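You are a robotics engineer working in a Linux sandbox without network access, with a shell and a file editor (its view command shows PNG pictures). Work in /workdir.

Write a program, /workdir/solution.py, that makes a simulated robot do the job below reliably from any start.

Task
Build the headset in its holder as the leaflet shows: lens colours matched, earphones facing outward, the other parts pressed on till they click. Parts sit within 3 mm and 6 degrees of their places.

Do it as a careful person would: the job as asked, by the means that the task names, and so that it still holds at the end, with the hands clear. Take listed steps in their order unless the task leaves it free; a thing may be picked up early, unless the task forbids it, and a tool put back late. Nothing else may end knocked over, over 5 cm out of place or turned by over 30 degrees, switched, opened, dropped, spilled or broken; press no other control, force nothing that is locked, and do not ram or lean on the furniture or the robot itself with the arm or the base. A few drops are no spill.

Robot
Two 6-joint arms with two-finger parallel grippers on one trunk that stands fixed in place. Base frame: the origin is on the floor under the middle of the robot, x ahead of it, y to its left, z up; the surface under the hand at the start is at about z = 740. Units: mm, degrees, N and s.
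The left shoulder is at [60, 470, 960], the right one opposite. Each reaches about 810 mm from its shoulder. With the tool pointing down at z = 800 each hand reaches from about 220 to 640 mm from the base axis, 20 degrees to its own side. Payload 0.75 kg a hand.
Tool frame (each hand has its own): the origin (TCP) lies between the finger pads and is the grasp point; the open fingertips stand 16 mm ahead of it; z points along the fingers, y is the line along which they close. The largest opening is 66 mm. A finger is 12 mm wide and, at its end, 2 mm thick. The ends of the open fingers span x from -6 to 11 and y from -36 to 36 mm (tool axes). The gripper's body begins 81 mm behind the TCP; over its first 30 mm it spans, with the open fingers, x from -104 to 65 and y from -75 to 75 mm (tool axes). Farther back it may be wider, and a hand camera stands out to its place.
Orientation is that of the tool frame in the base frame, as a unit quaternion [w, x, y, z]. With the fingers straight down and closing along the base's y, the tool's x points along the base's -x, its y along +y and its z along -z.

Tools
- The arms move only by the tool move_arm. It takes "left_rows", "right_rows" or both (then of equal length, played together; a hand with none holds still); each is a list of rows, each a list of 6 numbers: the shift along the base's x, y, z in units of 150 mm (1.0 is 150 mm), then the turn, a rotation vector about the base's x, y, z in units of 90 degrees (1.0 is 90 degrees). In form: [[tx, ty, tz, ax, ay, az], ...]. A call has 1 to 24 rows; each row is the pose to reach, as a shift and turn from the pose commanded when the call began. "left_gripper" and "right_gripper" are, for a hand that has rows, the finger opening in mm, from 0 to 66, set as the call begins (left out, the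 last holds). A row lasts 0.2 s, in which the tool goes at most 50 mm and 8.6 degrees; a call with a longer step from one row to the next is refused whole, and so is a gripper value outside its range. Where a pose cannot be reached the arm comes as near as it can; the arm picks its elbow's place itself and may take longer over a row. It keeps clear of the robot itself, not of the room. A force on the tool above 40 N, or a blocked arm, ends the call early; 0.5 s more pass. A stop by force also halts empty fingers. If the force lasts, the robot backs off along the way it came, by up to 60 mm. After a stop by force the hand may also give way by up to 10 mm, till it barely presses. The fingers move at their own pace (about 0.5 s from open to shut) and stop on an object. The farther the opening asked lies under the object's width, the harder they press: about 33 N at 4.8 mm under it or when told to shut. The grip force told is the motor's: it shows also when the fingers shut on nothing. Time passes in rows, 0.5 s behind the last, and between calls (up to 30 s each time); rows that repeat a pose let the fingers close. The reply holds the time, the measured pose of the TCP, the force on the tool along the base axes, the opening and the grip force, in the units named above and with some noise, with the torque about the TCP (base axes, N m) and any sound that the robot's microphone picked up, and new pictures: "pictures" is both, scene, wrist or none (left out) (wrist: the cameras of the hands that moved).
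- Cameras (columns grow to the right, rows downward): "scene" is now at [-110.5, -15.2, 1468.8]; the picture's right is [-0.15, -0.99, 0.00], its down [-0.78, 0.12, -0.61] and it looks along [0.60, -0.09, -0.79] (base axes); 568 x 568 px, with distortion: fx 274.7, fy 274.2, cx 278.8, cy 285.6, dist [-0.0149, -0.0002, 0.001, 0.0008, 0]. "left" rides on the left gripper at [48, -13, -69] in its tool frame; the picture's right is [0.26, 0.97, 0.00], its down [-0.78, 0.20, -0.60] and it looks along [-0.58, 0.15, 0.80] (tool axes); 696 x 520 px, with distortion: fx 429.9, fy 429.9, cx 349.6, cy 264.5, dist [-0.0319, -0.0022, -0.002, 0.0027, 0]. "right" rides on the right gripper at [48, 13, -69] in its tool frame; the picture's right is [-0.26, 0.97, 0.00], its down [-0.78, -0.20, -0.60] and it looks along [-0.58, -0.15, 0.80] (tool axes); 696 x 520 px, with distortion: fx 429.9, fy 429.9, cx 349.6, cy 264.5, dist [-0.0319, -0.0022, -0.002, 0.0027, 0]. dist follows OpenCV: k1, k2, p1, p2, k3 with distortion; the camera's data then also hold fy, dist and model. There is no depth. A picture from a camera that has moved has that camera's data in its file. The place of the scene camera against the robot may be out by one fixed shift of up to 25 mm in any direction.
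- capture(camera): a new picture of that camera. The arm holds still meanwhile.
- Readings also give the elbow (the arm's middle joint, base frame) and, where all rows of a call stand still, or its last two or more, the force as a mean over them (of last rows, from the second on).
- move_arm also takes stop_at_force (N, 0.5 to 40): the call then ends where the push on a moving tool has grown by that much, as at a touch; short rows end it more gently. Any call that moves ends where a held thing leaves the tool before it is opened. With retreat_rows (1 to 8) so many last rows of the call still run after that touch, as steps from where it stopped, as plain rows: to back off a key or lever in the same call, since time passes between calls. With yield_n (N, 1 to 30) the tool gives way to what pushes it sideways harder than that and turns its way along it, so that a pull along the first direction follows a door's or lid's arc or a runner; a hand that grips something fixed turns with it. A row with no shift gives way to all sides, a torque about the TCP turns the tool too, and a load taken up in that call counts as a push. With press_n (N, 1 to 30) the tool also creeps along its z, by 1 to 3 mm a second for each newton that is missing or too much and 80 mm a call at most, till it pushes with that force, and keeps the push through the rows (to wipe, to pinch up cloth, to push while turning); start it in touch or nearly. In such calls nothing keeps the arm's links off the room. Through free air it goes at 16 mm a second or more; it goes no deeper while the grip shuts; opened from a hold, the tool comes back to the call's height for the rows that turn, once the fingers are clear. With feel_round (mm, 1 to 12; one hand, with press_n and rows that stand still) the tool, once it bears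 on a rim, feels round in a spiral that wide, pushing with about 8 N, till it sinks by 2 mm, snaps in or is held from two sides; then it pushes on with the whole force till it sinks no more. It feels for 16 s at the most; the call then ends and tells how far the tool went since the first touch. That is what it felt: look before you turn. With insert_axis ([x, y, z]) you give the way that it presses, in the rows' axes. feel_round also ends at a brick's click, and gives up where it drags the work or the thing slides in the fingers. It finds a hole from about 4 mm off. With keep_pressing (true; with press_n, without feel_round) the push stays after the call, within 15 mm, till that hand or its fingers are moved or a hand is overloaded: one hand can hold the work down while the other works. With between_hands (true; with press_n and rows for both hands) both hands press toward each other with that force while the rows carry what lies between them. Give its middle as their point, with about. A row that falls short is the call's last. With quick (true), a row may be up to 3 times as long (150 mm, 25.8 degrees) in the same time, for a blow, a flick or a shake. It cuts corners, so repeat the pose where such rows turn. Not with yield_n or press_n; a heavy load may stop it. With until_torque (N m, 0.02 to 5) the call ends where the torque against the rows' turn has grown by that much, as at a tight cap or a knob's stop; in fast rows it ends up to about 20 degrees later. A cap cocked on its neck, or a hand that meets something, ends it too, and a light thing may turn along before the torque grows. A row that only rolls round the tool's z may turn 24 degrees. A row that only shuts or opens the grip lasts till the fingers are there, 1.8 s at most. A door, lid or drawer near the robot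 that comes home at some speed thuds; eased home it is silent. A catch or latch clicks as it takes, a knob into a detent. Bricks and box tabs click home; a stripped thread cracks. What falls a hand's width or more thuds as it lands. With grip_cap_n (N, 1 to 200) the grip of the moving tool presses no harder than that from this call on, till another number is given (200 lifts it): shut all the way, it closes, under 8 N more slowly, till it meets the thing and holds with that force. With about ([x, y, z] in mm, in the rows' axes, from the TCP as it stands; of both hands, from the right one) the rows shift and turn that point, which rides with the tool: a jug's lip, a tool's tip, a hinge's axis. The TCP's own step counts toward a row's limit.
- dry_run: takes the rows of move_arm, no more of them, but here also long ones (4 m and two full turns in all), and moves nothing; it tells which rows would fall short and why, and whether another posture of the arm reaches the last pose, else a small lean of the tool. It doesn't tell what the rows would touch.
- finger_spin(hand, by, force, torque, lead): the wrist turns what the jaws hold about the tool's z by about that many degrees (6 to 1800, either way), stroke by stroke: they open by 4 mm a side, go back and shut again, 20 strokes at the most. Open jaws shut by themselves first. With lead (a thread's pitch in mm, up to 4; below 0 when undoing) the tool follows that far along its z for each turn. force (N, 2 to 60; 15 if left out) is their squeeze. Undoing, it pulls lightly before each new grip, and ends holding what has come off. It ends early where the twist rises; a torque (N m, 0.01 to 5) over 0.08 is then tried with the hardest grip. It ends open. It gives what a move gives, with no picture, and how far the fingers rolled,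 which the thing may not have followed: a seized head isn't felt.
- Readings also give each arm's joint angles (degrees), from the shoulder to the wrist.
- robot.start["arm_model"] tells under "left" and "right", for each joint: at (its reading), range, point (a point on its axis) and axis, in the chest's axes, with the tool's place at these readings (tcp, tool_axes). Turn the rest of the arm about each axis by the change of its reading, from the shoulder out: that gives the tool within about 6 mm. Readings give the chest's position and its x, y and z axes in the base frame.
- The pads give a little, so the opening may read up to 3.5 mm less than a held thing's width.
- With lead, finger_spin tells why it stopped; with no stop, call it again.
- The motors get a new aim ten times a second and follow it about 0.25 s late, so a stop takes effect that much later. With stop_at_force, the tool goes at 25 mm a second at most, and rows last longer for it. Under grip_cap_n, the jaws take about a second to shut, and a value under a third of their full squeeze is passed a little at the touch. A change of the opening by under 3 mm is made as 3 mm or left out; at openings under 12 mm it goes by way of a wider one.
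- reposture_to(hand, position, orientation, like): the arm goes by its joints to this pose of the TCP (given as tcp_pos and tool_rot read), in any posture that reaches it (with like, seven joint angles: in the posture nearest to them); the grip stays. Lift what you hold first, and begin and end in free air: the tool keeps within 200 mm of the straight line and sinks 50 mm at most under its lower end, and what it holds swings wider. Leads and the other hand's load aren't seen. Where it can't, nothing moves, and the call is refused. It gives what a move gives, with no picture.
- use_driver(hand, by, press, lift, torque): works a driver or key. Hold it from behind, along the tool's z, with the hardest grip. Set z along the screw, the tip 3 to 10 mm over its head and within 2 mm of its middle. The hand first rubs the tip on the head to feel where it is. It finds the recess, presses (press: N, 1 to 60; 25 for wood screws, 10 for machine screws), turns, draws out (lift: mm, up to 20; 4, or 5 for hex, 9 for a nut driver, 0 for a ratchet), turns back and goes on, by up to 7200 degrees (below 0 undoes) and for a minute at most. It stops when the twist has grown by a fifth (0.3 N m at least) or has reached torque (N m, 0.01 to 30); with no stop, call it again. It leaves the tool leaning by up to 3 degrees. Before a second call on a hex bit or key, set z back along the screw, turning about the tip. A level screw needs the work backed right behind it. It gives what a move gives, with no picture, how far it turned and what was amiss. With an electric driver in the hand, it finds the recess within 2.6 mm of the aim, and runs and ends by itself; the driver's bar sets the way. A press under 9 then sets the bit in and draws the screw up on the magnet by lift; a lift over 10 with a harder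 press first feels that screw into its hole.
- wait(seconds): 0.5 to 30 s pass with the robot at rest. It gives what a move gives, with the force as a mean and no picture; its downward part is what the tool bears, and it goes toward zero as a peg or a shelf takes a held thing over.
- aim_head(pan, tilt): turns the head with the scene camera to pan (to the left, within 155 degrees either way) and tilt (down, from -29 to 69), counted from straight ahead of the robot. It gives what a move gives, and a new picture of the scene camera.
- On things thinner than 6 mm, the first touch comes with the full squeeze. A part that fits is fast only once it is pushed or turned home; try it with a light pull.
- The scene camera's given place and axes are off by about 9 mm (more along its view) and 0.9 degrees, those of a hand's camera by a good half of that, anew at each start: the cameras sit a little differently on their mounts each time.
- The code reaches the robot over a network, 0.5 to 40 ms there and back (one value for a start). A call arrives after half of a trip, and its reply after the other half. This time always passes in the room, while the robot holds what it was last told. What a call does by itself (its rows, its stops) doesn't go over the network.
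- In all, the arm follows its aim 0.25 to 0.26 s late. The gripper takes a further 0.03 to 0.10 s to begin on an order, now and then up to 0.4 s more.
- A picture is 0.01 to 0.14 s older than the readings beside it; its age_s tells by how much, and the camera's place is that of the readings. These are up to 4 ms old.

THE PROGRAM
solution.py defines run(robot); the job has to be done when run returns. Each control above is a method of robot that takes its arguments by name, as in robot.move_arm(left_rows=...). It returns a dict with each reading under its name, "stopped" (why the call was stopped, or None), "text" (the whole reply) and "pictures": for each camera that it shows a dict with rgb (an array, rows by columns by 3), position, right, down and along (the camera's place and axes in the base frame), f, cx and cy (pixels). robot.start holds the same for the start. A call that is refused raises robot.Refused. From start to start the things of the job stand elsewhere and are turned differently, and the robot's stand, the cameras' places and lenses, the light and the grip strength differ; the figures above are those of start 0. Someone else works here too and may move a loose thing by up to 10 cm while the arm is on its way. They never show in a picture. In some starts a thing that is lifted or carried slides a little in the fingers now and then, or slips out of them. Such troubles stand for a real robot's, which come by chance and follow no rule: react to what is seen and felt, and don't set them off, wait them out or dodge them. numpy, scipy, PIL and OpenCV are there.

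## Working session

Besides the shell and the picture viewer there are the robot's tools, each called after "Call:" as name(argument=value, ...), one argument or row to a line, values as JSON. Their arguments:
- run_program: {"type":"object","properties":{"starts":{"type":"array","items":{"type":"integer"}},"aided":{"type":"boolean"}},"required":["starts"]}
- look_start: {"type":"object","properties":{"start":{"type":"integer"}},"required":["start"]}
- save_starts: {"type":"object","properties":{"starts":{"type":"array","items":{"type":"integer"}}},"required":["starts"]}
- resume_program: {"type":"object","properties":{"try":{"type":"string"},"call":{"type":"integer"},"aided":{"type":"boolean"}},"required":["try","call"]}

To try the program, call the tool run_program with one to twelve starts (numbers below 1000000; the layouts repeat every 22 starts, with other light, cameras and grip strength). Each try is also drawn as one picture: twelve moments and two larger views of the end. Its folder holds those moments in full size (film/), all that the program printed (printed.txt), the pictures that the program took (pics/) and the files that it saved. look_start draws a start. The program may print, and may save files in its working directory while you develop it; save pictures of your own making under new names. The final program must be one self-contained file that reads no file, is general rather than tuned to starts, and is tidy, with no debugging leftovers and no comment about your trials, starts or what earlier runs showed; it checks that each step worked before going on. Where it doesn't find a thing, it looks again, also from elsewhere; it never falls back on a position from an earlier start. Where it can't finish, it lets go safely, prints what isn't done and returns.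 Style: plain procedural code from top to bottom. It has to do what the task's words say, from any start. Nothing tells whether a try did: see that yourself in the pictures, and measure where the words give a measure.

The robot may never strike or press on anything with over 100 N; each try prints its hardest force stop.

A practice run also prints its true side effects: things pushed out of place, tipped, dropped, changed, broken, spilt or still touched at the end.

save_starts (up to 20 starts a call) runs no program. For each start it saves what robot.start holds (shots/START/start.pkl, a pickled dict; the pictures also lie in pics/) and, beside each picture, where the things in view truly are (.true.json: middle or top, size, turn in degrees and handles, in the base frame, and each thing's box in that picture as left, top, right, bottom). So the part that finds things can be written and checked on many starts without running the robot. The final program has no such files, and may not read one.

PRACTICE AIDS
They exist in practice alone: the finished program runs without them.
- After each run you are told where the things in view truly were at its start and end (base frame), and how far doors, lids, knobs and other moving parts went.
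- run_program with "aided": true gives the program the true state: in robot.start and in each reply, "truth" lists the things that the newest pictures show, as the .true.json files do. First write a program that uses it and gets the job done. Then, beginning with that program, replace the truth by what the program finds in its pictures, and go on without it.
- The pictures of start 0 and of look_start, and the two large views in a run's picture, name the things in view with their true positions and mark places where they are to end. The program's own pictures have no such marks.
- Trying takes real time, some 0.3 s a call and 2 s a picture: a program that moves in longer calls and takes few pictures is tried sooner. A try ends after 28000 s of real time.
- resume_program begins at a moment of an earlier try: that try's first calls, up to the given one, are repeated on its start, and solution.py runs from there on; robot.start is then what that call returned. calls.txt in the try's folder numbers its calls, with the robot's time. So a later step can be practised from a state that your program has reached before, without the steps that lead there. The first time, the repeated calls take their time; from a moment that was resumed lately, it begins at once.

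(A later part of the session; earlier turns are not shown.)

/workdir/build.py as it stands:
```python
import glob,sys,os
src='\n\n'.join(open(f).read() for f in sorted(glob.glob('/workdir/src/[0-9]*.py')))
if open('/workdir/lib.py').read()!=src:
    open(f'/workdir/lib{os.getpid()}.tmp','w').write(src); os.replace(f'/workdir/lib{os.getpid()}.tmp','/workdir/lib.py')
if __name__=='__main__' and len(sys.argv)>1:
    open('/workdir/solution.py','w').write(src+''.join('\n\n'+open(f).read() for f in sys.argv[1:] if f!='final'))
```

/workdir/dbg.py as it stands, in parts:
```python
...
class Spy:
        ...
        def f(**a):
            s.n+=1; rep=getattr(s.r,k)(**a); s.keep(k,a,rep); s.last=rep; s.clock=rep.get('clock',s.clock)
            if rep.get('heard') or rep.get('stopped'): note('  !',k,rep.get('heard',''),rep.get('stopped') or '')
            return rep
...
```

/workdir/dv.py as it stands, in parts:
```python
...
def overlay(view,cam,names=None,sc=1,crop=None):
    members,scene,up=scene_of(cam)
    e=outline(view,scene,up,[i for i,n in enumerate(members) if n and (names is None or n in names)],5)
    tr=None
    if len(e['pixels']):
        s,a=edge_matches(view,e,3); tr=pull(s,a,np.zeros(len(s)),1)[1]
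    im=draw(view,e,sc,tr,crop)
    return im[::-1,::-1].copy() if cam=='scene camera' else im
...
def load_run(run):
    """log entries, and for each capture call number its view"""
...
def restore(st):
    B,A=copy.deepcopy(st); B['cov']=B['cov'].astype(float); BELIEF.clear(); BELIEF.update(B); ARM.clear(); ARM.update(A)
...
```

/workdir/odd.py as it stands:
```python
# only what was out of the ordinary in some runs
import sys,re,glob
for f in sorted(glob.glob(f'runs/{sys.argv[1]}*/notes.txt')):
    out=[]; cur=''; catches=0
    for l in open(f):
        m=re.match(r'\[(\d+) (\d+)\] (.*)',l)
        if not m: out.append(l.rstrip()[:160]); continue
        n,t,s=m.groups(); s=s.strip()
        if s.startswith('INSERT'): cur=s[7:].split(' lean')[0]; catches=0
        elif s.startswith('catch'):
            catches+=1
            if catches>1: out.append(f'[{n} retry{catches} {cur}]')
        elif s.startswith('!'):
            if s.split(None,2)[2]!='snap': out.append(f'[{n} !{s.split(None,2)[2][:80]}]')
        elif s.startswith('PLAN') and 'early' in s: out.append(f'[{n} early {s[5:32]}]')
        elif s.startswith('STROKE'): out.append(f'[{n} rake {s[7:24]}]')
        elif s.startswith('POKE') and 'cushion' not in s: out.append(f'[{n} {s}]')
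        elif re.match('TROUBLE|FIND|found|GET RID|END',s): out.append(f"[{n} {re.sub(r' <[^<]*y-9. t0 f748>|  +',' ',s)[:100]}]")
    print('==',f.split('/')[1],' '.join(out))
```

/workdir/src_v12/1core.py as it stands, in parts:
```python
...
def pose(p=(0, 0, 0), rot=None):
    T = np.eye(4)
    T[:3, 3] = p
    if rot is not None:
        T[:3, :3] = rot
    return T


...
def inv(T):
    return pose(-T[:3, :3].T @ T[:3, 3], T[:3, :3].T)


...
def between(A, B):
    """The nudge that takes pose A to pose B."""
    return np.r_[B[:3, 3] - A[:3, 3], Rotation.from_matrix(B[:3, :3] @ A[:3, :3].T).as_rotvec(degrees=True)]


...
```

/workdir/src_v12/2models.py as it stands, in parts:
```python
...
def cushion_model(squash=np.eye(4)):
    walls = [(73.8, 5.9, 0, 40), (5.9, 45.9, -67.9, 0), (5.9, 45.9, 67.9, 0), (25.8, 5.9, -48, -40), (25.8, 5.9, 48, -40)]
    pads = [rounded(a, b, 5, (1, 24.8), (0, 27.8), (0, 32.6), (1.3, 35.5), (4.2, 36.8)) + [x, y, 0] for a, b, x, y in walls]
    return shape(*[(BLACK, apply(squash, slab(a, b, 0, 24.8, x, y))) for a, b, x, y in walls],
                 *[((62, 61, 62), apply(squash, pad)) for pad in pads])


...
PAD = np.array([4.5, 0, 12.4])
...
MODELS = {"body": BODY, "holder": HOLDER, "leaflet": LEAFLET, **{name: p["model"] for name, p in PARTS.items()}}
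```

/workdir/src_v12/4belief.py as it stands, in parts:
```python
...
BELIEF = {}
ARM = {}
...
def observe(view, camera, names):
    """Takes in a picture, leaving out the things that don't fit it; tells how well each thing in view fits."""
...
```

Call:
run_program(
  starts=[178,181,183,184,185,186,187,192,193,197,198,202],
)

```text
start 178: the program ran to its end; ended at 780 s after 496 calls; force stops 0; side effects: none; picture: runs/035_start178/film.png
truly, at the start (base frame, mm): earphone middle [448.0, -373.0, 758.0], turned 10.0 degrees; earphone middle [337.0, -417.0, 758.0], turned -110.0 degrees; nose guard middle [394.0, -74.0, 747.0], turned -19.0 degrees; blue lens barrel middle [364.0, -5.0, 753.0], turned -45.0 degrees; orange lens barrel middle [290.0, 25.0, 753.0], turned -110.0 degrees; blue lens ring middle [381.0, -135.0, 745.0], turned -68.0 degrees; orange lens ring middle [293.0, -44.0, 745.0], turned -86.0 degrees; face cushion middle [595.0, 156.0, 759.0], turned 32.0 degrees; strap arm middle [417.0, -293.0, 808.0], turned 0.0 degrees; strap arm middle [477.0, -293.0, 808.0], turned 0.0 degrees; head band middle [534.0, -424.0, 761.0], turned 98.0 degrees; strap dial middle [311.0, -270.0, 747.0], turned 61.0 degrees; headset body middle [497.0, -115.0, 777.0], turned -90.0 degrees; short divider middle [557.0, -680.0, 766.0], turned -90.0 degrees; short divider middle [597.0, -680.0, 766.0], turned -90.0 degrees
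truly, at the end (base frame, mm): earphone middle [496.0, -24.0, 856.0], turned 90.0 degrees; earphone middle [496.0, -209.0, 856.0], turned -90.0 degrees; nose guard middle [462.0, -116.0, 800.0], turned 90.0 degrees; blue lens barrel middle [499.0, -84.0, 801.0], turned -60.0 degrees; orange lens barrel middle [499.0, -148.0, 801.0], turned -138.0 degrees; blue lens ring middle [499.0, -84.0, 814.0], turned -127.0 degrees; orange lens ring middle [498.0, -148.0, 814.0], turned -13.0 degrees; face cushion middle [496.0, -116.0, 807.0], turned -90.0 degrees; strap arm middle [496.0, -29.0, 852.0], turned -90.0 degrees; strap arm middle [496.0, -203.0, 852.0], turned 90.0 degrees; head band middle [496.0, -116.0, 943.0], turned 90.0 degrees; strap dial middle [496.0, -116.0, 985.0], turned 151.0 degrees; short divider middle [557.0, -680.0, 766.0], turned -90.0 degrees; short divider middle [597.0, -680.0, 766.0], turned -90.0 degrees

start 181: the program ran to its end; ended at 730 s after 472 calls; force stops 0; side effects: none; picture: runs/035_start181/film.png
truly, at the start (base frame, mm): earphone middle [375.0, -43.0, 758.0], turned 154.0 degrees; earphone middle [367.0, -172.0, 758.0], turned -44.0 degrees; nose guard middle [307.0, -122.0, 747.0], turned -11.0 degrees; blue lens barrel middle [370.0, 371.0, 753.0], turned -30.0 degrees; orange lens barrel middle [347.0, 32.0, 753.0], turned -158.0 degrees; blue lens ring middle [291.0, 147.0, 745.0], turned 145.0 degrees; orange lens ring middle [381.0, 109.0, 745.0], turned -156.0 degrees; face cushion middle [416.0, 259.0, 759.0], turned 169.0 degrees; strap arm middle [417.0, -143.0, 808.0], turned 0.0 degrees; strap arm middle [477.0, -143.0, 808.0], turned 0.0 degrees; head band middle [567.0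, -194.0, 761.0], turned -92.0 degrees; strap dial middle [300.0, -193.0, 747.0], turned -138.0 degrees; headset body middle [497.0, 35.0, 777.0], turned -90.0 degrees
truly, at the end (base frame, mm): earphone middle [496.0, -58.0, 856.0], turned -89.0 degrees; earphone middle [496.0, 127.0, 856.0], turned 91.0 degrees; nose guard middle [462.0, 34.0, 800.0], turned -89.0 degrees; blue lens barrel middle [499.0, 66.0, 801.0], turned 89.0 degrees; orange lens barrel middle [499.0, 2.0, 801.0], turned 172.0 degrees; blue lens ring middle [499.0, 66.0, 814.0], turned 70.0 degrees; orange lens ring middle [499.0, 2.0, 814.0], turned 130.0 degrees; face cushion middle [496.0, 34.0, 807.0], turned -90.0 degrees; strap arm middle [496.0, 121.0, 852.0], turned 91.0 degrees; strap arm middle [496.0, -53.0, 852.0], turned -90.0 degrees; head band middle [496.0, 34.0, 943.0], turned 90.0 degrees; strap dial middle [496.0, 34.0, 985.0], turned 149.0 degrees; short divider middle [557.0, -530.0, 766.0], turned -90.0 degrees; short divider middle [597.0, -530.0, 766.0], turned -90.0 degrees; long divider middle [637.0, -530.0, 766.0], turned -90.0 degrees

start 183: the program ran to its end; ended at 790 s after 514 calls; force stops 0; side effects: none; picture: runs/035_start183/film.png
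truly, at the start (base frame, mm): earphone middle [487.0, 213.0, 758.0], turned 115.0 degrees; earphone middle [545.0, -126.0, 758.0], turned -57.0 degrees; nose guard middle [384.0, 11.0, 747.0], turned 24.0 degrees; blue lens barrel middle [462.0, 322.0, 753.0], turned -82.0 degrees; orange lens barrel middle [316.0, 203.0, 753.0], turned -82.0 degrees; blue lens ring middle [299.0, 78.0, 745.0], turned 178.0 degrees; orange lens ring middle [383.0, 133.0, 745.0], turned -100.0 degrees; face cushion middle [669.0, 261.0, 759.0], turned 90.0 degrees; strap arm middle [417.0, -143.0, 808.0], turned 0.0 degrees; strap arm middle [477.0, -143.0, 808.0], turned 0.0 degrees; head band middle [443.0, -255.0, 761.0], turned 129.0 degrees; strap dial middle [364.0, -51.0, 747.0], turned -88.0 degrees; headset body middle [497.0, 35.0, 777.0], turned -90.0 degrees
truly, at the end (base frame, mm): earphone middle [496.0, 127.0, 856.0], turned 91.0 degrees; earphone middle [496.0, -58.0, 856.0], turned -90.0 degrees; nose guard middle [462.0, 34.0, 800.0], turned -90.0 degrees; blue lens barrel middle [499.0, 66.0, 801.0], turned -6.0 degrees; orange lens barrel middle [499.0, 2.0, 801.0], turned 175.0 degrees; blue lens ring middle [499.0, 66.0, 814.0], turned 149.0 degrees; orange lens ring middle [499.0, 2.0, 814.0], turned 143.0 degrees; face cushion middle [496.0, 34.0, 807.0], turned -90.0 degrees; strap arm middle [496.0, 121.0, 852.0], turned 91.0 degrees; strap arm middle [496.0, -53.0, 852.0], turned -90.0 degrees; head band middle [496.0, 34.0, 943.0], turned 90.0 degrees; strap dial middle [496.0, 34.0, 985.0], turned -104.0 degrees; short divider middle [557.0, -530.0, 766.0], turned -90.0 degrees; short divider middle [597.0, -530.0, 766.0], turned -90.0 degrees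; long divider middle [637.0, -530.0, 766.0], turned -90.0 degrees

start 184: the program ran to its end; ended at 816 s after 535 calls; force stops 0; side effects: none; picture: runs/035_start184/film.png
truly, at the start (base frame, mm): earphone middle [349.0, -229.0, 758.0], turned -9.0 degrees; earphone middle [409.0, -308.0, 758.0], turned 124.0 degrees; nose guard middle [387.0, -143.0, 749.0], turned 97.0 degrees; blue lens barrel middle [350.0, 351.0, 753.0], turned -160.0 degrees; orange lens barrel middle [358.0, 147.0, 753.0], turned -57.0 degrees; blue lens ring middle [371.0, 45.0, 745.0], turned -147.0 degrees; orange lens ring middle [284.0, -77.0, 745.0], turned 127.0 degrees; face cushion middle [493.0, 306.0, 759.0], turned 180.0 degrees; strap arm middle [417.0, -143.0, 808.0], turned 0.0 degrees; strap arm middle [477.0, -143.0, 808.0], turned 0.0 degrees; head band middle [639.0, -188.0, 761.0], turned -9.0 degrees; strap dial middle [548.0, 191.0, 747.0], turned -105.0 degrees; headset body middle [497.0, 35.0, 777.0], turned -90.0 degrees
truly, at the end (base frame, mm): earphone middle [496.0, -57.0, 856.0], turned -91.0 degrees; earphone middle [496.0, 129.0, 856.0], turned 91.0 degrees; nose guard middle [462.0, 36.0, 800.0], turned 89.0 degrees; blue lens barrel middle [499.0, 68.0, 801.0], turned -40.0 degrees; orange lens barrel middle [499.0, 4.0, 801.0], turned -116.0 degrees; blue lens ring middle [499.0, 68.0, 814.0], turned -148.0 degrees; orange lens ring middle [499.0, 4.0, 814.0], turned -173.0 degrees; face cushion middle [496.0, 36.0, 807.0], turned -90.0 degrees; strap arm middle [496.0, 123.0, 852.0], turned 91.0 degrees; strap arm middle [496.0, -51.0, 852.0], turned -90.0 degrees; head band middle [496.0, 36.0, 943.0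], turned 90.0 degrees; strap dial middle [496.0, 36.0, 985.0], turned -43.0 degrees; short divider middle [557.0, -530.0, 766.0], turned -90.0 degrees; short divider middle [597.0, -530.0, 766.0], turned -90.0 degrees; long divider middle [637.0, -530.0, 766.0], turned -90.0 degrees

start 185: the program ran to its end; ended at 800 s after 521 calls; force stops 0; side effects: none; picture: runs/035_start185/film.png
truly, at the start (base frame, mm): earphone middle [581.0, -110.0, 758.0], turned -99.0 degrees; earphone middle [282.0, -225.0, 758.0], turned -76.0 degrees; nose guard middle [372.0, -56.0, 747.0], turned 25.0 degrees; blue lens barrel middle [375.0, 152.0, 753.0], turned -132.0 degrees; orange lens barrel middle [320.0, 66.0, 753.0], turned 40.0 degrees; blue lens ring middle [352.0, 318.0, 745.0], turned -15.0 degrees; orange lens ring middle [624.0, 100.0, 745.0], turned 168.0 degrees; face cushion middle [515.0, 281.0, 759.0], turned 79.0 degrees; strap arm middle [417.0, -143.0, 808.0], turned 0.0 degrees; strap arm middle [477.0, -143.0, 808.0], turned 0.0 degrees; head band middle [468.0, -287.0, 761.0], turned -177.0 degrees; strap dial middle [305.0, 214.0, 747.0], turned -117.0 degrees; headset body middle [497.0, 35.0, 777.0], turned -90.0 degrees
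truly, at the end (base frame, mm): earphone middle [496.0, 128.0, 856.0], turned 91.0 degrees; earphone middle [496.0, -57.0, 856.0], turned -90.0 degrees; nose guard middle [462.0, 35.0, 800.0], turned -90.0 degrees; blue lens barrel middle [499.0, 67.0, 801.0], turned 100.0 degrees; orange lens barrel middle [499.0, 3.0, 801.0], turned 147.0 degrees; blue lens ring middle [499.0, 67.0, 814.0], turned 45.0 degrees; orange lens ring middle [499.0, 3.0, 814.0], turned 152.0 degrees; face cushion middle [496.0, 35.0, 807.0], turned -90.0 degrees; strap arm middle [496.0, 122.0, 852.0], turned 91.0 degrees; strap arm middle [496.0, -52.0, 852.0], turned -90.0 degrees; head band middle [496.0, 35.0, 943.0], turned 90.0 degrees; strap dial middle [496.0, 35.0, 985.0], turned 4.0 degrees; short divider middle [557.0, -530.0, 766.0], turned -90.0 degrees; short divider middle [597.0, -530.0, 766.0], turned -90.0 degrees; long divider middle [637.0, -530.0, 766.0], turned -90.0 degrees

start 186: the program ran to its end; ended at 891 s after 555 calls; force stops 0; side effects: none; picture: runs/035_start186/film.png
truly, at the start (base frame, mm): earphone middle [458.0, 27.0, 758.0], turned -21.0 degrees; earphone middle [327.0, -302.0, 758.0], turned -73.0 degrees; nose guard middle [272.0, 119.0, 747.0], turned 102.0 degrees; blue lens barrel middle [396.0, 172.0, 753.0], turned 23.0 degrees; orange lens barrel middle [580.0, 46.0, 753.0], turned 39.0 degrees; blue lens ring middle [367.0, -176.0, 745.0], turned 99.0 degrees; orange lens ring middle [338.0, 43.0, 745.0], turned -105.0 degrees; face cushion middle [538.0, 157.0, 759.0], turned 169.0 degrees; strap arm middle [417.0, -293.0, 808.0], turned 0.0 degrees; strap arm middle [477.0, -293.0, 808.0], turned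 0.0 degrees; head band middle [660.0, -370.0, 761.0], turned -23.0 degrees; strap dial middle [474.0, -375.0, 747.0], turned -58.0 degrees; headset body middle [497.0, -115.0, 777.0], turned -90.0 degrees
truly, at the end (base frame, mm): earphone middle [496.0, -23.0, 856.0], turned 89.0 degrees; earphone middle [497.0, -209.0, 856.0], turned -90.0 degrees; nose guard middle [462.0, -116.0, 800.0], turned 89.0 degrees; blue lens barrel middle [499.0, -84.0, 801.0], turned 84.0 degrees; orange lens barrel middle [499.0, -148.0, 801.0], turned -154.0 degrees; blue lens ring middle [499.0, -84.0, 814.0], turned 99.0 degrees; orange lens ring middle [499.0, -148.0, 814.0], turned -135.0 degrees; face cushion middle [496.0, -116.0, 807.0], turned -90.0 degrees; strap arm middle [496.0, -29.0, 852.0], turned -91.0 degrees; strap arm middle [496.0, -203.0, 852.0], turned 90.0 degrees; head band middle [496.0, -116.0, 943.0], turned 90.0 degrees; strap dial middle [496.0, -116.0, 985.0], turned 78.0 degrees; short divider middle [557.0, -680.0, 766.0], turned -90.0 degrees; short divider middle [597.0, -680.0, 766.0], turned -90.0 degrees

start 187: the program ran to its end; ended at 908 s after 572 calls; force stops 0; side effects: none; picture: runs/035_start187/film.png
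truly, at the start (base frame, mm): earphone middle [395.0, -248.0, 758.0], turned 98.0 degrees; earphone middle [518.0, -380.0, 758.0], turned -38.0 degrees; nose guard middle [596.0, -279.0, 747.0], turned 130.0 degrees; blue lens barrel middle [413.0, 196.0, 753.0], turned 50.0 degrees; orange lens barrel middle [421.0, -167.0, 753.0], turned -112.0 degrees; blue lens ring middle [348.0, 99.0, 745.0], turned -122.0 degrees; orange lens ring middle [359.0, -78.0, 745.0], turned 168.0 degrees; face cushion middle [573.0, 112.0, 759.0], turned 59.0 degrees; strap arm middle [467.0, -293.0, 808.0], turned 0.0 degrees; strap arm middle [527.0, -293.0, 808.0], turned 0.0 degrees; head band middle [663.0, -464.0, 761.0], turned -110.0 degrees; strap dial middle [435.0, 87.0, 747.0], turned -115.0 degrees; headset body middle [547.0, -115.0, 777.0], turned -90.0 degrees
truly, at the end (base frame, mm): earphone middle [546.0, -22.0, 856.0], turned 90.0 degrees; earphone middle [546.0, -207.0, 856.0], turned -90.0 degrees; nose guard middle [512.0, -115.0, 800.0], turned 89.0 degrees; blue lens barrel middle [549.0, -83.0, 801.0], turned 59.0 degrees; orange lens barrel middle [549.0, -147.0, 801.0], turned -38.0 degrees; blue lens ring middle [549.0, -83.0, 814.0], turned -106.0 degrees; orange lens ring middle [549.0, -147.0, 814.0], turned 138.0 degrees; face cushion middle [546.0, -115.0, 807.0], turned -90.0 degrees; strap arm middle [546.0, -28.0, 852.0], turned -90.0 degrees; strap arm middle [546.0, -202.0, 852.0], turned 90.0 degrees; head band middle [546.0, -115.0, 943.0], turned 90.0 degrees; strap dial middle [546.0, -115.0, 985.0], turned -175.0 degrees

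start 192: the program ran to its end; ended at 818 s after 527 calls; force stops 0; side effects: none; picture: runs/035_start192/film.png
truly, at the start (base frame, mm): earphone middle [579.0, -123.0, 758.0], turned -19.0 degrees; earphone middle [373.0, -76.0, 758.0], turned -158.0 degrees; nose guard middle [316.0, -255.0, 747.0], turned -28.0 degrees; blue lens barrel middle [614.0, 164.0, 753.0], turned 38.0 degrees; orange lens barrel middle [308.0, 280.0, 753.0], turned 3.0 degrees; blue lens ring middle [323.0, 179.0, 745.0], turned 24.0 degrees; orange lens ring middle [315.0, 21.0, 745.0], turned 11.0 degrees; face cushion middle [510.0, 269.0, 759.0], turned 176.0 degrees; strap arm middle [417.0, -143.0, 808.0], turned 0.0 degrees; strap arm middle [477.0, -143.0, 808.0], turned 0.0 degrees; head band middle [460.0, -306.0, 761.0], turned 29.0 degrees; strap dial middle [532.0, 181.0, 747.0], turned 88.0 degrees; headset body middle [497.0, 35.0, 777.0], turned -90.0 degrees
truly, at the end (base frame, mm): earphone middle [496.0, -57.0, 856.0], turned -90.0 degrees; earphone middle [496.0, 128.0, 856.0], turned 91.0 degrees; nose guard middle [462.0, 35.0, 800.0], turned -90.0 degrees; blue lens barrel middle [499.0, 67.0, 801.0], turned 68.0 degrees; orange lens barrel middle [499.0, 3.0, 801.0], turned 126.0 degrees; blue lens ring middle [499.0, 67.0, 814.0], turned -111.0 degrees; orange lens ring middle [499.0, 3.0, 814.0], turned 69.0 degrees; face cushion middle [496.0, 35.0, 807.0], turned -90.0 degrees; strap arm middle [496.0, 122.0, 852.0], turned 91.0 degrees; strap arm middle [496.0, -52.0, 852.0], turned -90.0 degrees; head band middle [496.0, 35.0, 943.0], turned 90.0 degrees; strap dial middle [496.0, 35.0, 985.0], turned 76.0 degrees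; short divider middle [557.0, -530.0, 766.0], turned -90.0 degrees; short divider middle [597.0, -530.0, 766.0], turned -90.0 degrees; long divider middle [637.0, -530.0, 766.0], turned -90.0 degrees

start 193: the program ran to its end; ended at 751 s after 467 calls; force stops 0; side effects: none; picture: runs/035_start193/film.png
truly, at the start (base frame, mm): earphone middle [355.0, -325.0, 758.0], turned -119.0 degrees; earphone middle [329.0, -55.0, 758.0], turned -149.0 degrees; nose guard middle [418.0, 247.0, 747.0], turned -111.0 degrees; blue lens barrel middle [348.0, 197.0, 753.0], turned 7.0 degrees; orange lens barrel middle [399.0, 131.0, 753.0], turned 177.0 degrees; blue lens ring middle [332.0, -256.0, 745.0], turned -26.0 degrees; orange lens ring middle [388.0, -142.0, 745.0], turned 2.0 degrees; face cushion middle [585.0, 143.0, 759.0], turned 12.0 degrees; strap arm middle [417.0, -243.0, 808.0], turned 0.0 degrees; strap arm middle [477.0, -243.0, 808.0], turned 0.0 degrees; head band middle [716.0, -361.0, 761.0], turned 160.0 degrees; strap dial middle [303.0, 130.0, 747.0], turned 172.0 degrees; headset body middle [497.0, -65.0, 777.0], turned -90.0 degrees
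truly, at the end (base frame, mm): earphone middle [496.0, -158.0, 856.0], turned -90.0 degrees; earphone middle [496.0, 27.0, 856.0], turned 91.0 degrees; nose guard middle [462.0, -65.0, 800.0], turned 89.0 degrees; blue lens barrel middle [499.0, -33.0, 801.0], turned 84.0 degrees; orange lens barrel middle [499.0, -97.0, 801.0], turned 102.0 degrees; blue lens ring middle [499.0, -33.0, 814.0], turned 92.0 degrees; orange lens ring middle [499.0, -97.0, 814.0], turned -179.0 degrees; face cushion middle [496.0, -65.0, 807.0], turned -90.0 degrees; strap arm middle [496.0, 22.0, 852.0], turned 91.0 degrees; strap arm middle [496.0, -152.0, 852.0], turned -90.0 degrees; head band middle [496.0, -65.0, 943.0], turned 90.0 degrees; strap dial middle [496.0, -65.0, 985.0], turned 142.0 degrees; short divider middle [557.0, -630.0, 766.0], turned -90.0 degrees; short divider middle [597.0, -630.0, 766.0], turned -90.0 degrees

start 197: the program ran to its end; ended at 790 s after 481 calls; force stops 0; side effects: none; picture: runs/035_start197/film.png
truly, at the start (base frame, mm): earphone middle [311.0, 116.0, 758.0], turned -162.0 degrees; earphone middle [304.0, -70.0, 758.0], turned 139.0 degrees; nose guard middle [340.0, 261.0, 747.0], turned -175.0 degrees; blue lens barrel middle [331.0, 202.0, 753.0], turned -158.0 degrees; orange lens barrel middle [276.0, 26.0, 753.0], turned -130.0 degrees; blue lens ring middle [384.0, -113.0, 745.0], turned 118.0 degrees; orange lens ring middle [372.0, -26.0, 745.0], turned -23.0 degrees; face cushion middle [478.0, 170.0, 759.0], turned -154.0 degrees; strap arm middle [417.0, -243.0, 808.0], turned 0.0 degrees; strap arm middle [477.0, -243.0, 808.0], turned 0.0 degrees; head band middle [606.0, -254.0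, 761.0], turned 90.0 degrees; strap dial middle [515.0, -405.0, 747.0], turned 135.0 degrees; headset body middle [497.0, -65.0, 777.0], turned -90.0 degrees
truly, at the end (base frame, mm): earphone middle [496.0, -158.0, 856.0], turned -90.0 degrees; earphone middle [496.0, 27.0, 856.0], turned 90.0 degrees; nose guard middle [462.0, -66.0, 800.0], turned 89.0 degrees; blue lens barrel middle [499.0, -34.0, 801.0], turned -93.0 degrees; orange lens barrel middle [499.0, -98.0, 801.0], turned 128.0 degrees; blue lens ring middle [499.0, -34.0, 814.0], turned 165.0 degrees; orange lens ring middle [499.0, -98.0, 814.0], turned -112.0 degrees; face cushion middle [496.0, -66.0, 807.0], turned -90.0 degrees; strap arm middle [496.0, 21.0, 852.0], turned 91.0 degrees; strap arm middle [496.0, -153.0, 852.0], turned -90.0 degrees; head band middle [496.0, -66.0, 943.0], turned 90.0 degrees; strap dial middle [496.0, -66.0, 985.0], turned 121.0 degrees; short divider middle [557.0, -630.0, 766.0], turned -90.0 degrees; short divider middle [597.0, -630.0, 766.0], turned -90.0 degrees

start 198: the program ran to its end; ended at 859 s after 538 calls; force stops 0; side effects: none; picture: runs/035_start198/film.png
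truly, at the start (base frame, mm): earphone middle [572.0, -159.0, 758.0], turned 63.0 degrees; earphone middle [314.0, -343.0, 758.0], turned 162.0 degrees; nose guard middle [361.0, -223.0, 747.0], turned 111.0 degrees; blue lens barrel middle [518.0, 152.0, 753.0], turned 31.0 degrees; orange lens barrel middle [330.0, -45.0, 753.0], turned 179.0 degrees; blue lens ring middle [381.0, 231.0, 745.0], turned -108.0 degrees; orange lens ring middle [238.0, -53.0, 745.0], turned -36.0 degrees; face cushion middle [372.0, 78.0, 759.0], turned -161.0 degrees; strap arm middle [367.0, -293.0, 808.0], turned 0.0 degrees; strap arm middle [427.0, -293.0, 808.0], turned 0.0 degrees; head band middle [545.0, -463.0, 761.0], turned -12.0 degrees; strap dial middle [523.0, -277.0, 747.0], turned -167.0 degrees; headset body middle [447.0, -115.0, 777.0], turned -90.0 degrees
truly, at the end (base frame, mm): earphone middle [448.0, -207.0, 856.0], turned -90.0 degrees; earphone middle [447.0, -22.0, 856.0], turned 90.0 degrees; nose guard middle [414.0, -114.0, 800.0], turned 91.0 degrees; blue lens barrel middle [451.0, -82.0, 801.0], turned 61.0 degrees; orange lens barrel middle [451.0, -146.0, 801.0], turned 179.0 degrees; blue lens ring middle [451.0, -82.0, 814.0], turned 11.0 degrees; orange lens ring middle [451.0, -146.0, 814.0], turned -36.0 degrees; face cushion middle [448.0, -114.0, 807.0], turned -90.0 degrees; strap arm middle [448.0, -27.0, 852.0], turned 90.0 degrees; strap arm middle [448.0, -201.0, 852.0], turned 90.0 degrees; head band middle [448.0, -114.0, 943.0], turned 90.0 degrees; strap dial middle [448.0, -114.0, 985.0], turned 149.0 degrees; short divider middle [507.0, -680.0, 766.0], turned -90.0 degrees; short divider middle [547.0, -680.0, 766.0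], turned -90.0 degrees; long divider middle [587.0, -680.0, 766.0], turned -90.0 degrees

start 202: the program ran to its end; ended at 1038 s after 653 calls; force stops 1, the hardest at 40 N; side effects: none; picture: runs/035_start202/film.png
truly, at the start (base frame, mm): earphone middle [459.0, -202.0, 758.0], turned -137.0 degrees; earphone middle [479.0, 60.0, 758.0], turned 92.0 degrees; nose guard middle [575.0, -240.0, 747.0], turned 4.0 degrees; blue lens barrel middle [500.0, 329.0, 753.0], turned 164.0 degrees; orange lens barrel middle [406.0, 184.0, 753.0], turned 154.0 degrees; blue lens ring middle [396.0, -156.0, 745.0], turned 179.0 degrees; orange lens ring middle [398.0, 107.0, 745.0], turned -27.0 degrees; face cushion middle [624.0, 271.0, 759.0], turned -114.0 degrees; strap arm middle [517.0, -143.0, 808.0], turned 0.0 degrees; strap arm middle [577.0, -143.0, 808.0], turned 0.0 degrees; head band middle [740.0, -204.0, 761.0], turned 124.0 degrees; strap dial middle [622.0, -100.0, 747.0], turned 129.0 degrees; blue tea caddy middle [662.0, -925.0, 770.0], turned -90.0 degrees; headset body middle [597.0, 35.0, 777.0], turned -90.0 degrees; tea chest middle [737.0, -765.0, 761.0], turned -90.0 degrees; black tea caddy middle [662.0, -1000.0, 770.0], turned -90.0 degrees
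truly, at the end (base frame, mm): earphone middle [596.0, 129.0, 856.0], turned 90.0 degrees; earphone middle [596.0, -56.0, 856.0], turned -91.0 degrees; nose guard middle [562.0, 36.0, 800.0], turned 90.0 degrees; blue lens barrel middle [599.0, 68.0, 801.0], turned -92.0 degrees; orange lens barrel middle [599.0, 4.0, 801.0], turned -123.0 degrees; blue lens ring middle [599.0, 68.0, 814.0], turned -165.0 degrees; orange lens ring middle [599.0, 4.0, 814.0], turned -115.0 degrees; face cushion middle [596.0, 36.0, 807.0], turned -90.0 degrees; strap arm middle [596.0, 123.0, 852.0], turned -90.0 degrees; strap arm middle [596.0, -51.0, 852.0], turned -92.0 degrees; head band middle [596.0, 36.0, 943.0], turned 90.0 degrees; strap dial middle [596.0, 36.0, 985.0], turned -156.0 degrees; short divider middle [657.0, -530.0, 766.0], turned -90.0 degrees
```

```bash
cd /workdir; python3 odd.py 035 2>&1 | sed -E 's/\[[0-9]+ (FIND|found) [^]]*\]?\]( tilt [0-9]+\])?//g' | cut -c1-520; grep -v "obs " runs/035_start202/notes.txt | grep -B14 -A14 "TROUBLE.*stopped" | cut -c1-170; grep -l BUG runs/03[45]*/notes.txt
```

```text
== 035_start178     [224 TROUBLE the face cushion isn't where it was]   [496 END {'clicks': 10, 'pops': 0}]
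== 035_start181   [472 END {'clicks': 10, 'pops': 0}]
== 035_start183     [514 END {'clicks': 10, 'pops': 0}]
== 035_start184     [322 retry2 left strap arm left] [421 TROUBLE the right earphone isn't where it was]   [535 END {'clicks': 10, 'pops': 0}]
== 035_start185     [50 early left earphone 4.52 right 11] [142 TROUBLE the blue lens barrel isn't where it was]   [521 END {'clicks': 10, 'pops': 0}]
== 035_start186   [291 retry2 face cushion right] [309 retry3 face cushion right] [327 retry4 face cushion right] [555 END {'clicks': 10, 'pops': 0}]
== 035_start187     [140 TROUBLE the blue lens barrel isn't where it was]   [508 retry2 head band right] [572 END {'clicks': 10, 'pops': 0}]
== 035_start192   [45 early right earphone 4.98 right 1] [478 TROUBLE the strap dial isn't where it was]   [527 END {'clicks': 10, 'pops': 0}]
== 035_start193     [467 END {'clicks': 10, 'pops': 0}]
== 035_start197       [481 END {'clicks': 10, 'pops': 0}]
== 035_start198   [49 early right earphone 3.0 right 18] [70 early strap dial 3.07 right 180 N] [507 retry2 strap dial right] [538 END {'clicks': 10, 'pops': 0}]
== 035_start202     [142 POKE nose guard] [202 TROUBLE the orange lens barrel lies the other way round]   [213 TROUBLE the orange lens barrel lies the other way round]   [636 !snap stopped in row 6 (left hand): the force on the tool passed its limit at 40 ] [636 TROUBLE the left arm stopped: stopped in row 6 (left hand): the force on the tool passed its limit a] [653 END {'clicks': 10, 'pops': 0}]
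[620 983] WAY left 4 [12. 12.] 12.0 0 43
[622 987]  grip 0.77 32.8 [ 1.9  1.5 34.1 -0.2 -0.4  0.5]  
[622 987]  catch [ 0.8 -0.6]
[626 992]   bear l 5 [ 5. -4.  5.] [-2.   1.8  7.1 -6.9 -8.8 -0.2]  
[627 994]   bear l 5 [-9.  6.  2.] [-1.   1.1  6.6 -6.6 -8.1 -0.1]  
[628 996]   bear l 7 [-4.  4.  1.] [-0.7  0.7  1.1  0.7  0.6  0.1]  
[629 996]  grip 0.42 32.8 [-0.5  0.2  1.4  0.1 -0.1  0.2]  
[630 998]   bear l 7 [ 4. -6.  4.] [-1.2  0.5  1.3 -0.1 -0.1  0. ]  
[631 1000]   bear l 12 [ 5. -4.  7.] [-0.8  0.6  1.1  0.1  0.1 -0.1]  
[632 1002]   bear l 18 [10. -9. 14.] [-1.4  0.6  1.1  0.2  0.1 -0.4]  
[633 1004]   bear l 24 [ 3. -4. 16.] [-0.5  0.6  0.9  0.3  0.1 -0.1]  
[634 1006]   bear l 29 [ 4. -4. 20.] [-1.5  0.6  1.   0.4  0.1 -0.2]  
[635 1008]   bear l 34 [ 4. -4. 24.] [-1.7  0.8 -0.1  0.5  0.2 -0.2]  
[636 1010]   ! move_arm snap stopped in row 6 (left hand): the force on the tool passed its limit at 40 N (the readings are from after the stop); the commanded pose is no
[636 1010] TROUBLE the left arm stopped: stopped in row 6 (left hand): the force on the tool passed its limit at 40 N (the readings are from after the stop); the commande
[640 1014]  let go [-0.5  0.4 -1.5  0.3  0.  -0.3]  
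[652 1034] OVER noseguard:1.0/0.4 bluelensb:0.7/1.1 orangelen:4.7/2.9 bluelensr:0.9/0.2 orangelen:0.7/0.5 facecushi:0.6/0.5 leftstrap:1.2/0.7 rightstra:3.5/1.9 leftearph:
[653 1038] END {'clicks': 10, 'pops': 0}
```

```bash
cd /workdir; grep -v "obs " runs/035_start202/notes.txt | awk '/MARK build blue lens barrel/,/INSERT orange lens barrel/' | grep -v "bear" | cut -c1-150; grep -v "obs " runs/035_start186/notes.txt | awk '/INSERT face cushion/,/MARK build left strap/' | cut -c1-130; cat t_click.py
```

```text
[153 266] MARK build blue lens barrel
[153 266] PLAN blue lens barrel 3.16 left 944 body [ 3. 32. 48.] 
[153 266] TAKE blue lens barrel left 944 lean 29
[163 278]  grip 0.59 40.3 [494. 332. 790.]  
[163 278] INSERT blue lens barrel left lean 29 [38. 56. 51. -5. 42. 13.]
[166 284]  grip 0.44 40.3 [-0.7 -2.1 34.3 -0.2 -0.1  0.2]  
[166 284]  catch [-0.8  0.6]
[173 295]  grip 0.42 40.3 [-0.   0.1  4.5  0.1  0.1 -0. ]  
[176 302]   ! move_arm snap 
[178 304]  grip 0.41 40.3 [ 0.2  0.   0.2  0.1  0.1 -0.3]  
[180 309]  let go [-1.8  1.7 -5.4  0.5  0.6 -0.3]  
[181 309] MARK build orange lens barrel
[181 309] PLAN orange lens barrel 14.58 left 318 None [431. 231. 761.] 
[181 309] TAKE orange lens barrel left 318 lean 43
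[191 322]  grip 0.44 40.3 [403. 188. 791.]  
[193 326]  grip 0.31 40.3 [439. 238. 795.]  
[197 331]  let go [441. 238. 760.]  
[198 331] PLAN orange lens barrel 4.99 left 366 body [  3. -32.  48.] 
[198 331] TAKE orange lens barrel left 366 lean 44
[202 340] TROUBLE the orange lens barrel lies the other way round
[206 344] FIND orange lens barrel [439. 240. 761.]  
[210 348]  found [440. 241. 761.]   tilt 90
[210 348] MARK build orange lens barrel
[210 348] PLAN orange lens barrel 5.27 left 306 body [  3. -32.  48.] 
[210 348] TAKE orange lens barrel left 306 lean 45
[213 352] TROUBLE the orange lens barrel lies the other way round
[217 356] FIND orange lens barrel [444. 244. 761.]  
[223 368]  found [441. 241. 761.]   tilt 90
[223 368] MARK build orange lens barrel
[223 368] PLAN orange lens barrel 5.03 left 6 body [  3. -32.  48.] 
[223 368] TAKE orange lens barrel left 6 lean 45
[233 381]  grip 0.44 40.3 [440. 241. 797.]  
[233 381] INSERT orange lens barrel left lean 42 [ 36.  61.  47.  28.  33. -39.]
[270 415] INSERT face cushion right lean 16 [ 32.  54.  49.  15.  71. -64.]
[272 420]  grip 0.63 9.4 [-0.3 -4.9 39.5 -1.3 -4.  -0.6]  
[272 420]  catch [-1. -1.]
[277 428]   bear r 6 [-7. -7. 19.] [ 2.1  1.7 12.5  1.2 -1.4  0.2]  
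[278 430]   bear r 6 [ 8.  6. 11.] [ 1.2  1.5 11.4  1.5 -2.6  0.2]  
[279 432]   bear r 8 [-6. -4. 16.] [ 1.5  1.5 12.7  0.6 -1.   0.2]  
[280 432]  grip 0.45 11.2 [ 1.1  1.2 12.9 -0.8 -0.9 -0. ]  
[281 437]   bear r 7 [-15. -10.  18.] [ 1.7  1.5 12.8  0.2 -0.4  0.2]  
[282 439]   bear r 6 [-0. -2. 12.] [ 1.2  1.4 12.6  0.2 -0.7  0.1]  
[283 439]  grip 0.47 11.2 [ 1.   1.2 13.1 -1.  -0.4 -0. ]  
[285 442]  grip 0.48 11.2 [-0.2 -0.  14.2 -0.3 -0.8  0.5]  
[291 462]  BESIDE [ 0.1 -2.1 14.5 -0.4 -0.6  0.3]  
[291 462]  catch [1. 1.]
[296 468]   bear r 6 [ 3. -2. 21.] [ 1.5 -2.7 13.2 -0.2  1.  -0.5]  
[297 470]   bear r 6 [-12. -11.  23.] [ 2.7 -0.7 13.3 -0.8  1.5 -0.3]  
[298 473]   bear r 8 [-2. -5. 20.] [ 2.7 -0.3 12.  -0.1 -0.3 -0.2]  
[299 473]  grip 0.49 11.2 [ 2.  -0.1 12.1  0.8  0.1 -0.3]  
[300 476]   bear r 7 [-15. -10.  23.] [ 1.6 -0.5 11.5  0.1 -0.5 -0. ]  
[301 478]   bear r 6 [-7. -6. 16.] [ 1.2 -0.3 11.4  0.1 -0.6 -0.2]  
[302 478]  grip 0.55 11.2 [ 1.6 -0.4 10.9  0.2 -0.8 -0.3]  
[304 481]  grip 0.5 11.2 [-0.  -1.7 12.1 -0.7 -0.8  0.1]  
[309 497]  BESIDE [-0.5 -1.8 12.3 -0.8 -0.5  0.2]  
[309 497]  catch [-1. -1.]
[314 504]   bear r 6 [-17. -18.  28.] [ 2.8 -1.4 10.5  0.9 -0.8 -0.1]  
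[315 506]   bear r 6 [ 1. -1. 17.] [ 1.6 -1.4  9.1  1.2 -2.5  0.2]  
[316 508]   bear r 8 [-15. -12.  24.] [ 1.8 -1.5 10.7  0.1 -0.6  0.3]  
[317 508]  grip 0.56 11.2 [ 1.2 -2.2 10.   0.4 -0.6 -0. ]  
[318 510]   bear r 7 [-15. -15.  27.] [ 1.6 -2.2 10.   0.1 -0.4  0. ]  
[319 512]   bear r 6 [ -9. -11.  23.] [ 1.7 -2.1 10.  -0.1 -0.4 -0.1]  
[320 512]  grip 0.51 11.2 [ 1.2 -2.5  9.8  0.7 -0.4 -0.1]  
[322 516]  grip 0.5 11.2 [ 1.4 -2.8 10.1  1.1 -0.3 -0.4]  
[327 531]  BESIDE [1.  6.1 6.  1.6 3.  0.1]  
[327 531]  catch [-1.  1.]
[332 538]   bear r 6 [-2. -1. 10.] [ 1.7 -0.1  1.1 -0.9 -1.9  0.2]  
[333 540]   bear r 6 [ 5. -4.  5.] [ 1.   0.2  1.2 -1.1 -2.1 -0.2]  
[334 542]   bear r 8 [-7. -8. 13.] [ 0.7  0.9  1.1  0.1 -0.3  0. ]  
[335 542]  grip 0.46 11.2 [ 0.4  0.5  2.3 -0.2  0.5 -0.1]  
[336 545]   bear r 7 [-11.  -8.  14.] [ 1.4  0.7  1.4 -0.  -0.6 -0.2]  
[337 547]   bear r 6 [-10.  -8.  14.] [ 1.5  0.7  1.2 -0.  -0.6 -0.1]  
[338 547]  grip 0.47 11.2 [ 0.9  0.4  2.5 -0.5  0.4 -0.1]  
[340 551]  let go [-0.7  0.5 -8.3 -1.2  0.7 -0.3]  
[341 551] POKE face cushion
[347 565]   bear l 5 [-1.  1.  8.] [ 0.1  0.1  0.2  0.1 -2.9 -0.8]  
[354 576]   bear r 5 [-2. -2. 11.] [ 0.1  0.1  0.2  0.1 -2.9 -0.8]  
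[355 578]   ! move_arm snap 
[355 578]   bear l 10 [-4.  5. 11.] [ 0.1  0.1  0.2  0.1 -2.9 -0.8]  
[356 580]   bear l 6 [-2.  3.  8.] [ 0.1  0.1  0.2  0.1 -2.9 -0.8]  
[357 582]   bear r 6 [-1. -0. 11.] [ 0.1  0.1  0.2  0.1 -2.9 -0.8]  
[359 585] MARK build left strap arm
import re,glob,collections
S=collections.defaultdict(list)
for f in sorted(glob.glob('runs/02[459]*/notes.txt')+glob.glob('runs/03[1-9]*/notes.txt')):
    cur=None; snap=False; mx=0; mode=None; last=None
    for l in open(f):
        m=re.match(r'\[(\d+) (\d+)\] +(.*)',l)
        if not m: continue
        s=m[3]
        if s.startswith(('INSERT','POKE','MARK','END')):
            if cur and mx>11 and not done: S[cur.split()[-1],mode].append(f'x{mx}')
            cur=None
            if s.startswith('INSERT'): cur=re.sub(r' (left|right) lean.*','',s[7:]); mode='held'
            if s.startswith('POKE'): cur=s[5:]; mode='poke'
            mx=0; done=False; snap=False
        elif s.startswith('!') and 'snap' in s: snap=True
        elif s.startswith('bear') and cur:
            F=int(s.split()[2]); mx=max(mx,F)
            if snap and not done: S[cur.split()[-1],mode].append(mx); done=True
for k,v in sorted(S.items()): print(k,sorted(collections.Counter(map(str,v)).items(),key=lambda e:(e[0][0]=='x',int(e[0].strip('x')))))
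```

```bash
cd /workdir; python3 t_click.py; cat dv.py | cut -c1-220; grep "obs " runs/035_start186/notes.txt | awk -F'[][ ]' '$2>=258 && $2<=335' | sed -E "s/(obs [a-z]+) camera.*('face cushion': [0-9.]+).*/\1 \2/" | cut -c1-80 | tr '\n' ';'
```

```text
('arm', 'held') [('18', 33), ('24', 65), ('29', 47), ('34', 17), ('38', 1), ('x24', 1)]
('band', 'held') [('12', 11), ('18', 34), ('24', 27), ('29', 5), ('34', 1)]
('band', 'poke') [('15', 1), ('20', 1), ('25', 2)]
('barrel', 'held') [('12', 1), ('18', 29), ('24', 66), ('29', 54), ('34', 13), ('38', 1), ('x38', 1), ('x42', 1)]
('barrel', 'poke') [('15', 1), ('20', 1)]
('cushion', 'poke') [('5', 3), ('10', 63), ('15', 16), ('x38', 2), ('x46', 4)]
('dial', 'held') [('18', 10), ('24', 34), ('29', 31), ('34', 5), ('x34', 1), ('x42', 1)]
('dial', 'poke') [('20', 1)]
('guard', 'held') [('8', 1), ('12', 10), ('18', 26), ('24', 16), ('29', 20), ('34', 9), ('x38', 1)]
('guard', 'poke') [('20', 1)]
('ring', 'held') [('18', 18), ('24', 49), ('29', 57), ('34', 40), ('38', 2)]
import build
from lib import *
import lib,pickle,json,time
from dev import draw,tile
np.set_printoptions(precision=2,suppress=True,linewidth=190)
def shot(s):
    d=pickle.load(open(f'shots/{s}/start.pkl','rb')); T={}
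    for c in ['scene','left','right']:
        for t in json.load(open(f'shots/{s}/pics/000_{c}.true.json'))['things']: T[(t['name'],tuple(t['centre']))]=t
    return d,list(T.values())
def overlay(view,cam,names=None,sc=1,crop=None):
    members,scene,up=scene_of(cam)
    e=outline(view,scene,up,[i for i,n in enumerate(members) if n and (names is None or n in names)],5)
    tr=None
    if len(e['pixels']):
        s,a=edge_matches(view,e,3); tr=pull(s,a,np.zeros(len(s)),1)[1]
    im=draw(view,e,sc,tr,crop)
    return im[::-1,::-1].copy() if cam=='scene camera' else im
def featim(view,rot=True):
    f=view['features']; im=f@np.array([[0,160,0],[255,255,255],[255,0,0],[0,128,255]],np.float32)+(1-view['free'])[...,None]*[60,0,60]
    im=np.clip(im,0,255).astype(np.uint8)
    return im[::-1,::-1].copy() if rot else im
import glob,cv2
def load_run(run):
    """log entries, and for each capture call number its view"""
    L=pickle.load(open(f'runs/{run}/log.pkl','rb'))
    files={c:sorted(glob.glob(f'runs/{run}/pics/*_{c}.png'),key=lambda f:int(f.split('/')[-1].split('_')[0])) for c in('left','right','scene')}
    pics={}
    for e in L:
        if e[0]=='call':
            for c,p in (e[4].get('pictures') or {}).items():
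                if files[c]: pics[e[1],c]=(files[c].pop(0),p)
    def view(n,c):
        c=c.split()[0]
        while (n,c) not in pics: n-=1
        f,p=pics[n,c]; return prepare({**p,'rgb':cv2.imread(f)[...,::-1]})
    return L,view
def restore(st):
    B,A=copy.deepcopy(st); B['cov']=B['cov'].astype(float); BELIEF.clear(); BELIEF.update(B); ARM.clear(); ARM.update(A)
def truths(L,n=10**9):
    T={}
    for e in L:
        if e[0]=='call' and e[1]<=n:
            for t in e[4].get('truth') or []: T[t['name'],tuple(np.round(np.array(t['centre'])/8))]=t
    return list(T.values())
def centre(name):
    p=MODELS[name]['points']; return apply(where(name),(p.min(0)+p.max(0))/2)
def world(s):
    """belief set from the truth of a saved start"""
    d,TR=shot(s); begin_belief(d)
    for h in HANDS: ARM[h]['q']=PARKED.copy()
    b=[t for t in TR if t['name']=='headset body'][0]
    believe('body',None,pose([*b['centre'][:2],740]),[0]*6); believe('holder','body',np.eye(4),[0]*6)
    for n,x in (('left strap arm',-80),('right strap arm',-20)): believe(n,'holder',pose([x,-178,4]),[0]*6)
    l=[t for t in TR if t['name']=='leaflet']
    believe('leaflet',None,pose([*l[0]['centre'][:2],740])@turn('z',l[0]['yaw']+90)@pose([-86,0,0]) if l else pose([b['centre'][0]+200,b['centre'][1],740]),[0]*6)
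    for t in TR:
        n=t['name']
        if n=='earphone': n='right earphone' if 'left earphone' in known() else 'left earphone'
        if n in PARTS:
            T=turn('z',t['yaw'])@rests(n)[0]; believe(n,None,pose(np.r_[(t['centre']-middle(n,T))[:2],740])@T,[0]*6)
    BARE['planes']=ConvexHull([where(n)[:2,3] for n in known() if n!='leaflet']).equations
    return [n for n in PARTS if n not in known()]
def lean_of(T): return int(np.degrees(np.arccos(np.clip(-T[2,2],-1,1))))
[258 398] obs left 'face cushion': 0.55;[262 408] obs right 'face cushion': 0.58;[264 410] obs right 'face cushion': 0.56;[270 415] obs right 'face cushion': 0.77;[272 420] obs right 'face cushion': 0.39;[272 420] obs right 'face cushion': 0.63;[274 423] obs right 'face cushion': 0.44;[280 432] obs right 'face cushion': 0.45;[280 432] obs right 'face cushion': 0.52;[283 439] obs right 'face cushion': 0.47;[283 439] obs right 'face cushion': 0.5;[285 442] obs right 'face cushion': 0.48;[285 442] obs right 'face cushion': 0.56;[288 450] obs left 'face cushion': 0.37;[290 456] obs left 'face cushion': 0.35;[293 463] obs right 'face cushion': 0.51;[299 473] obs right 'face cushion': 0.49;[299 473] obs right 'face cushion': 0.53;[302 478] obs right 'face cushion': 0.55;[302 478] obs right 'face cushion': 0.54;[304 481] obs right 'face cushion': 0.5;[304 481] obs right 'face cushion': 0.56;[306 486] obs left 'face cushion': 0.37;[308 491] obs left 'face cushion': 0.36;[311 498] obs right 'face cushion': 0.53;[317 508] obs right 'face cushion': 0.56;[320 512] obs right 'face cushion': 0.51;[320 512] obs right 'face cushion': 0.52;[322 516] obs right 'face cushion': 0.5;[322 516] obs right 'face cushion': 0.49;[324 522] obs left 'face cushion': 0.43;[326 526] obs left 'face cushion': 0.45;[329 532] obs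 right 'face cushion': 0.41;[335 542] obs right 'face cushion': 0.46;[335 542] obs right 'face cushion': 0.52;
```

```bash
cd /workdir; export OMP_NUM_THREADS=1; cat > t_186.py <<'EOF'
from dv import *
L,view=load_run('035_start186')
obs=[e for e in L if e[0]=='observe']
ims=[]
for n,k in ((270,0),(272,1),(274,0),(288,0),(290,0),(335,0)):
    e=[e for e in obs if e[1]==n][k]; restore(e[4]); h='right'
    held,squash=BELIEF['pose']['face cushion'],np.diag([1,np.clip((ARM[h]['width']+1)/12,.6,1),1,1]); MODELS['face cushion']=cushion_model(inv(held)@squash@held)
    v=view(n,e[2]); f=observe(v,e[2],e[3])
    T=BELIEF['pose']['face cushion']
    if n==270: T0=T
    print(n,ARM[h]['width'],round(f.get('face cushion',0),2),between(inv(pose(PAD))@T0,inv(pose(PAD))@T))
    v['rgb']=255*(v['rgb']/255)**.55
    ims.append(overlay(v,e[2],['face cushion']))
cv2.imwrite('v/c186.png',np.vstack([np.hstack(ims[:3]),np.hstack(ims[3:])]))
EOF
python3 t_186.py
```

```text
270 8.1 0.77 [0. 0. 0. 0. 0. 0.]
272 9.4 0.63 [ 2.7  -0.12 -8.79  3.91  1.52 -0.66]
274 11.2 0.44 [ 2.51 -0.1  -8.34  3.86  1.05 -0.76]
288 11.2 0.37 [ 2.79  0.22 -9.48  3.47  4.33 -0.49]
290 11.2 0.35 [ 2.79  0.22 -9.48  3.47  4.33 -0.49]
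335 11.2 0.46 [ 1.63  0.17 -4.02 -0.03  4.47  0.07]
```

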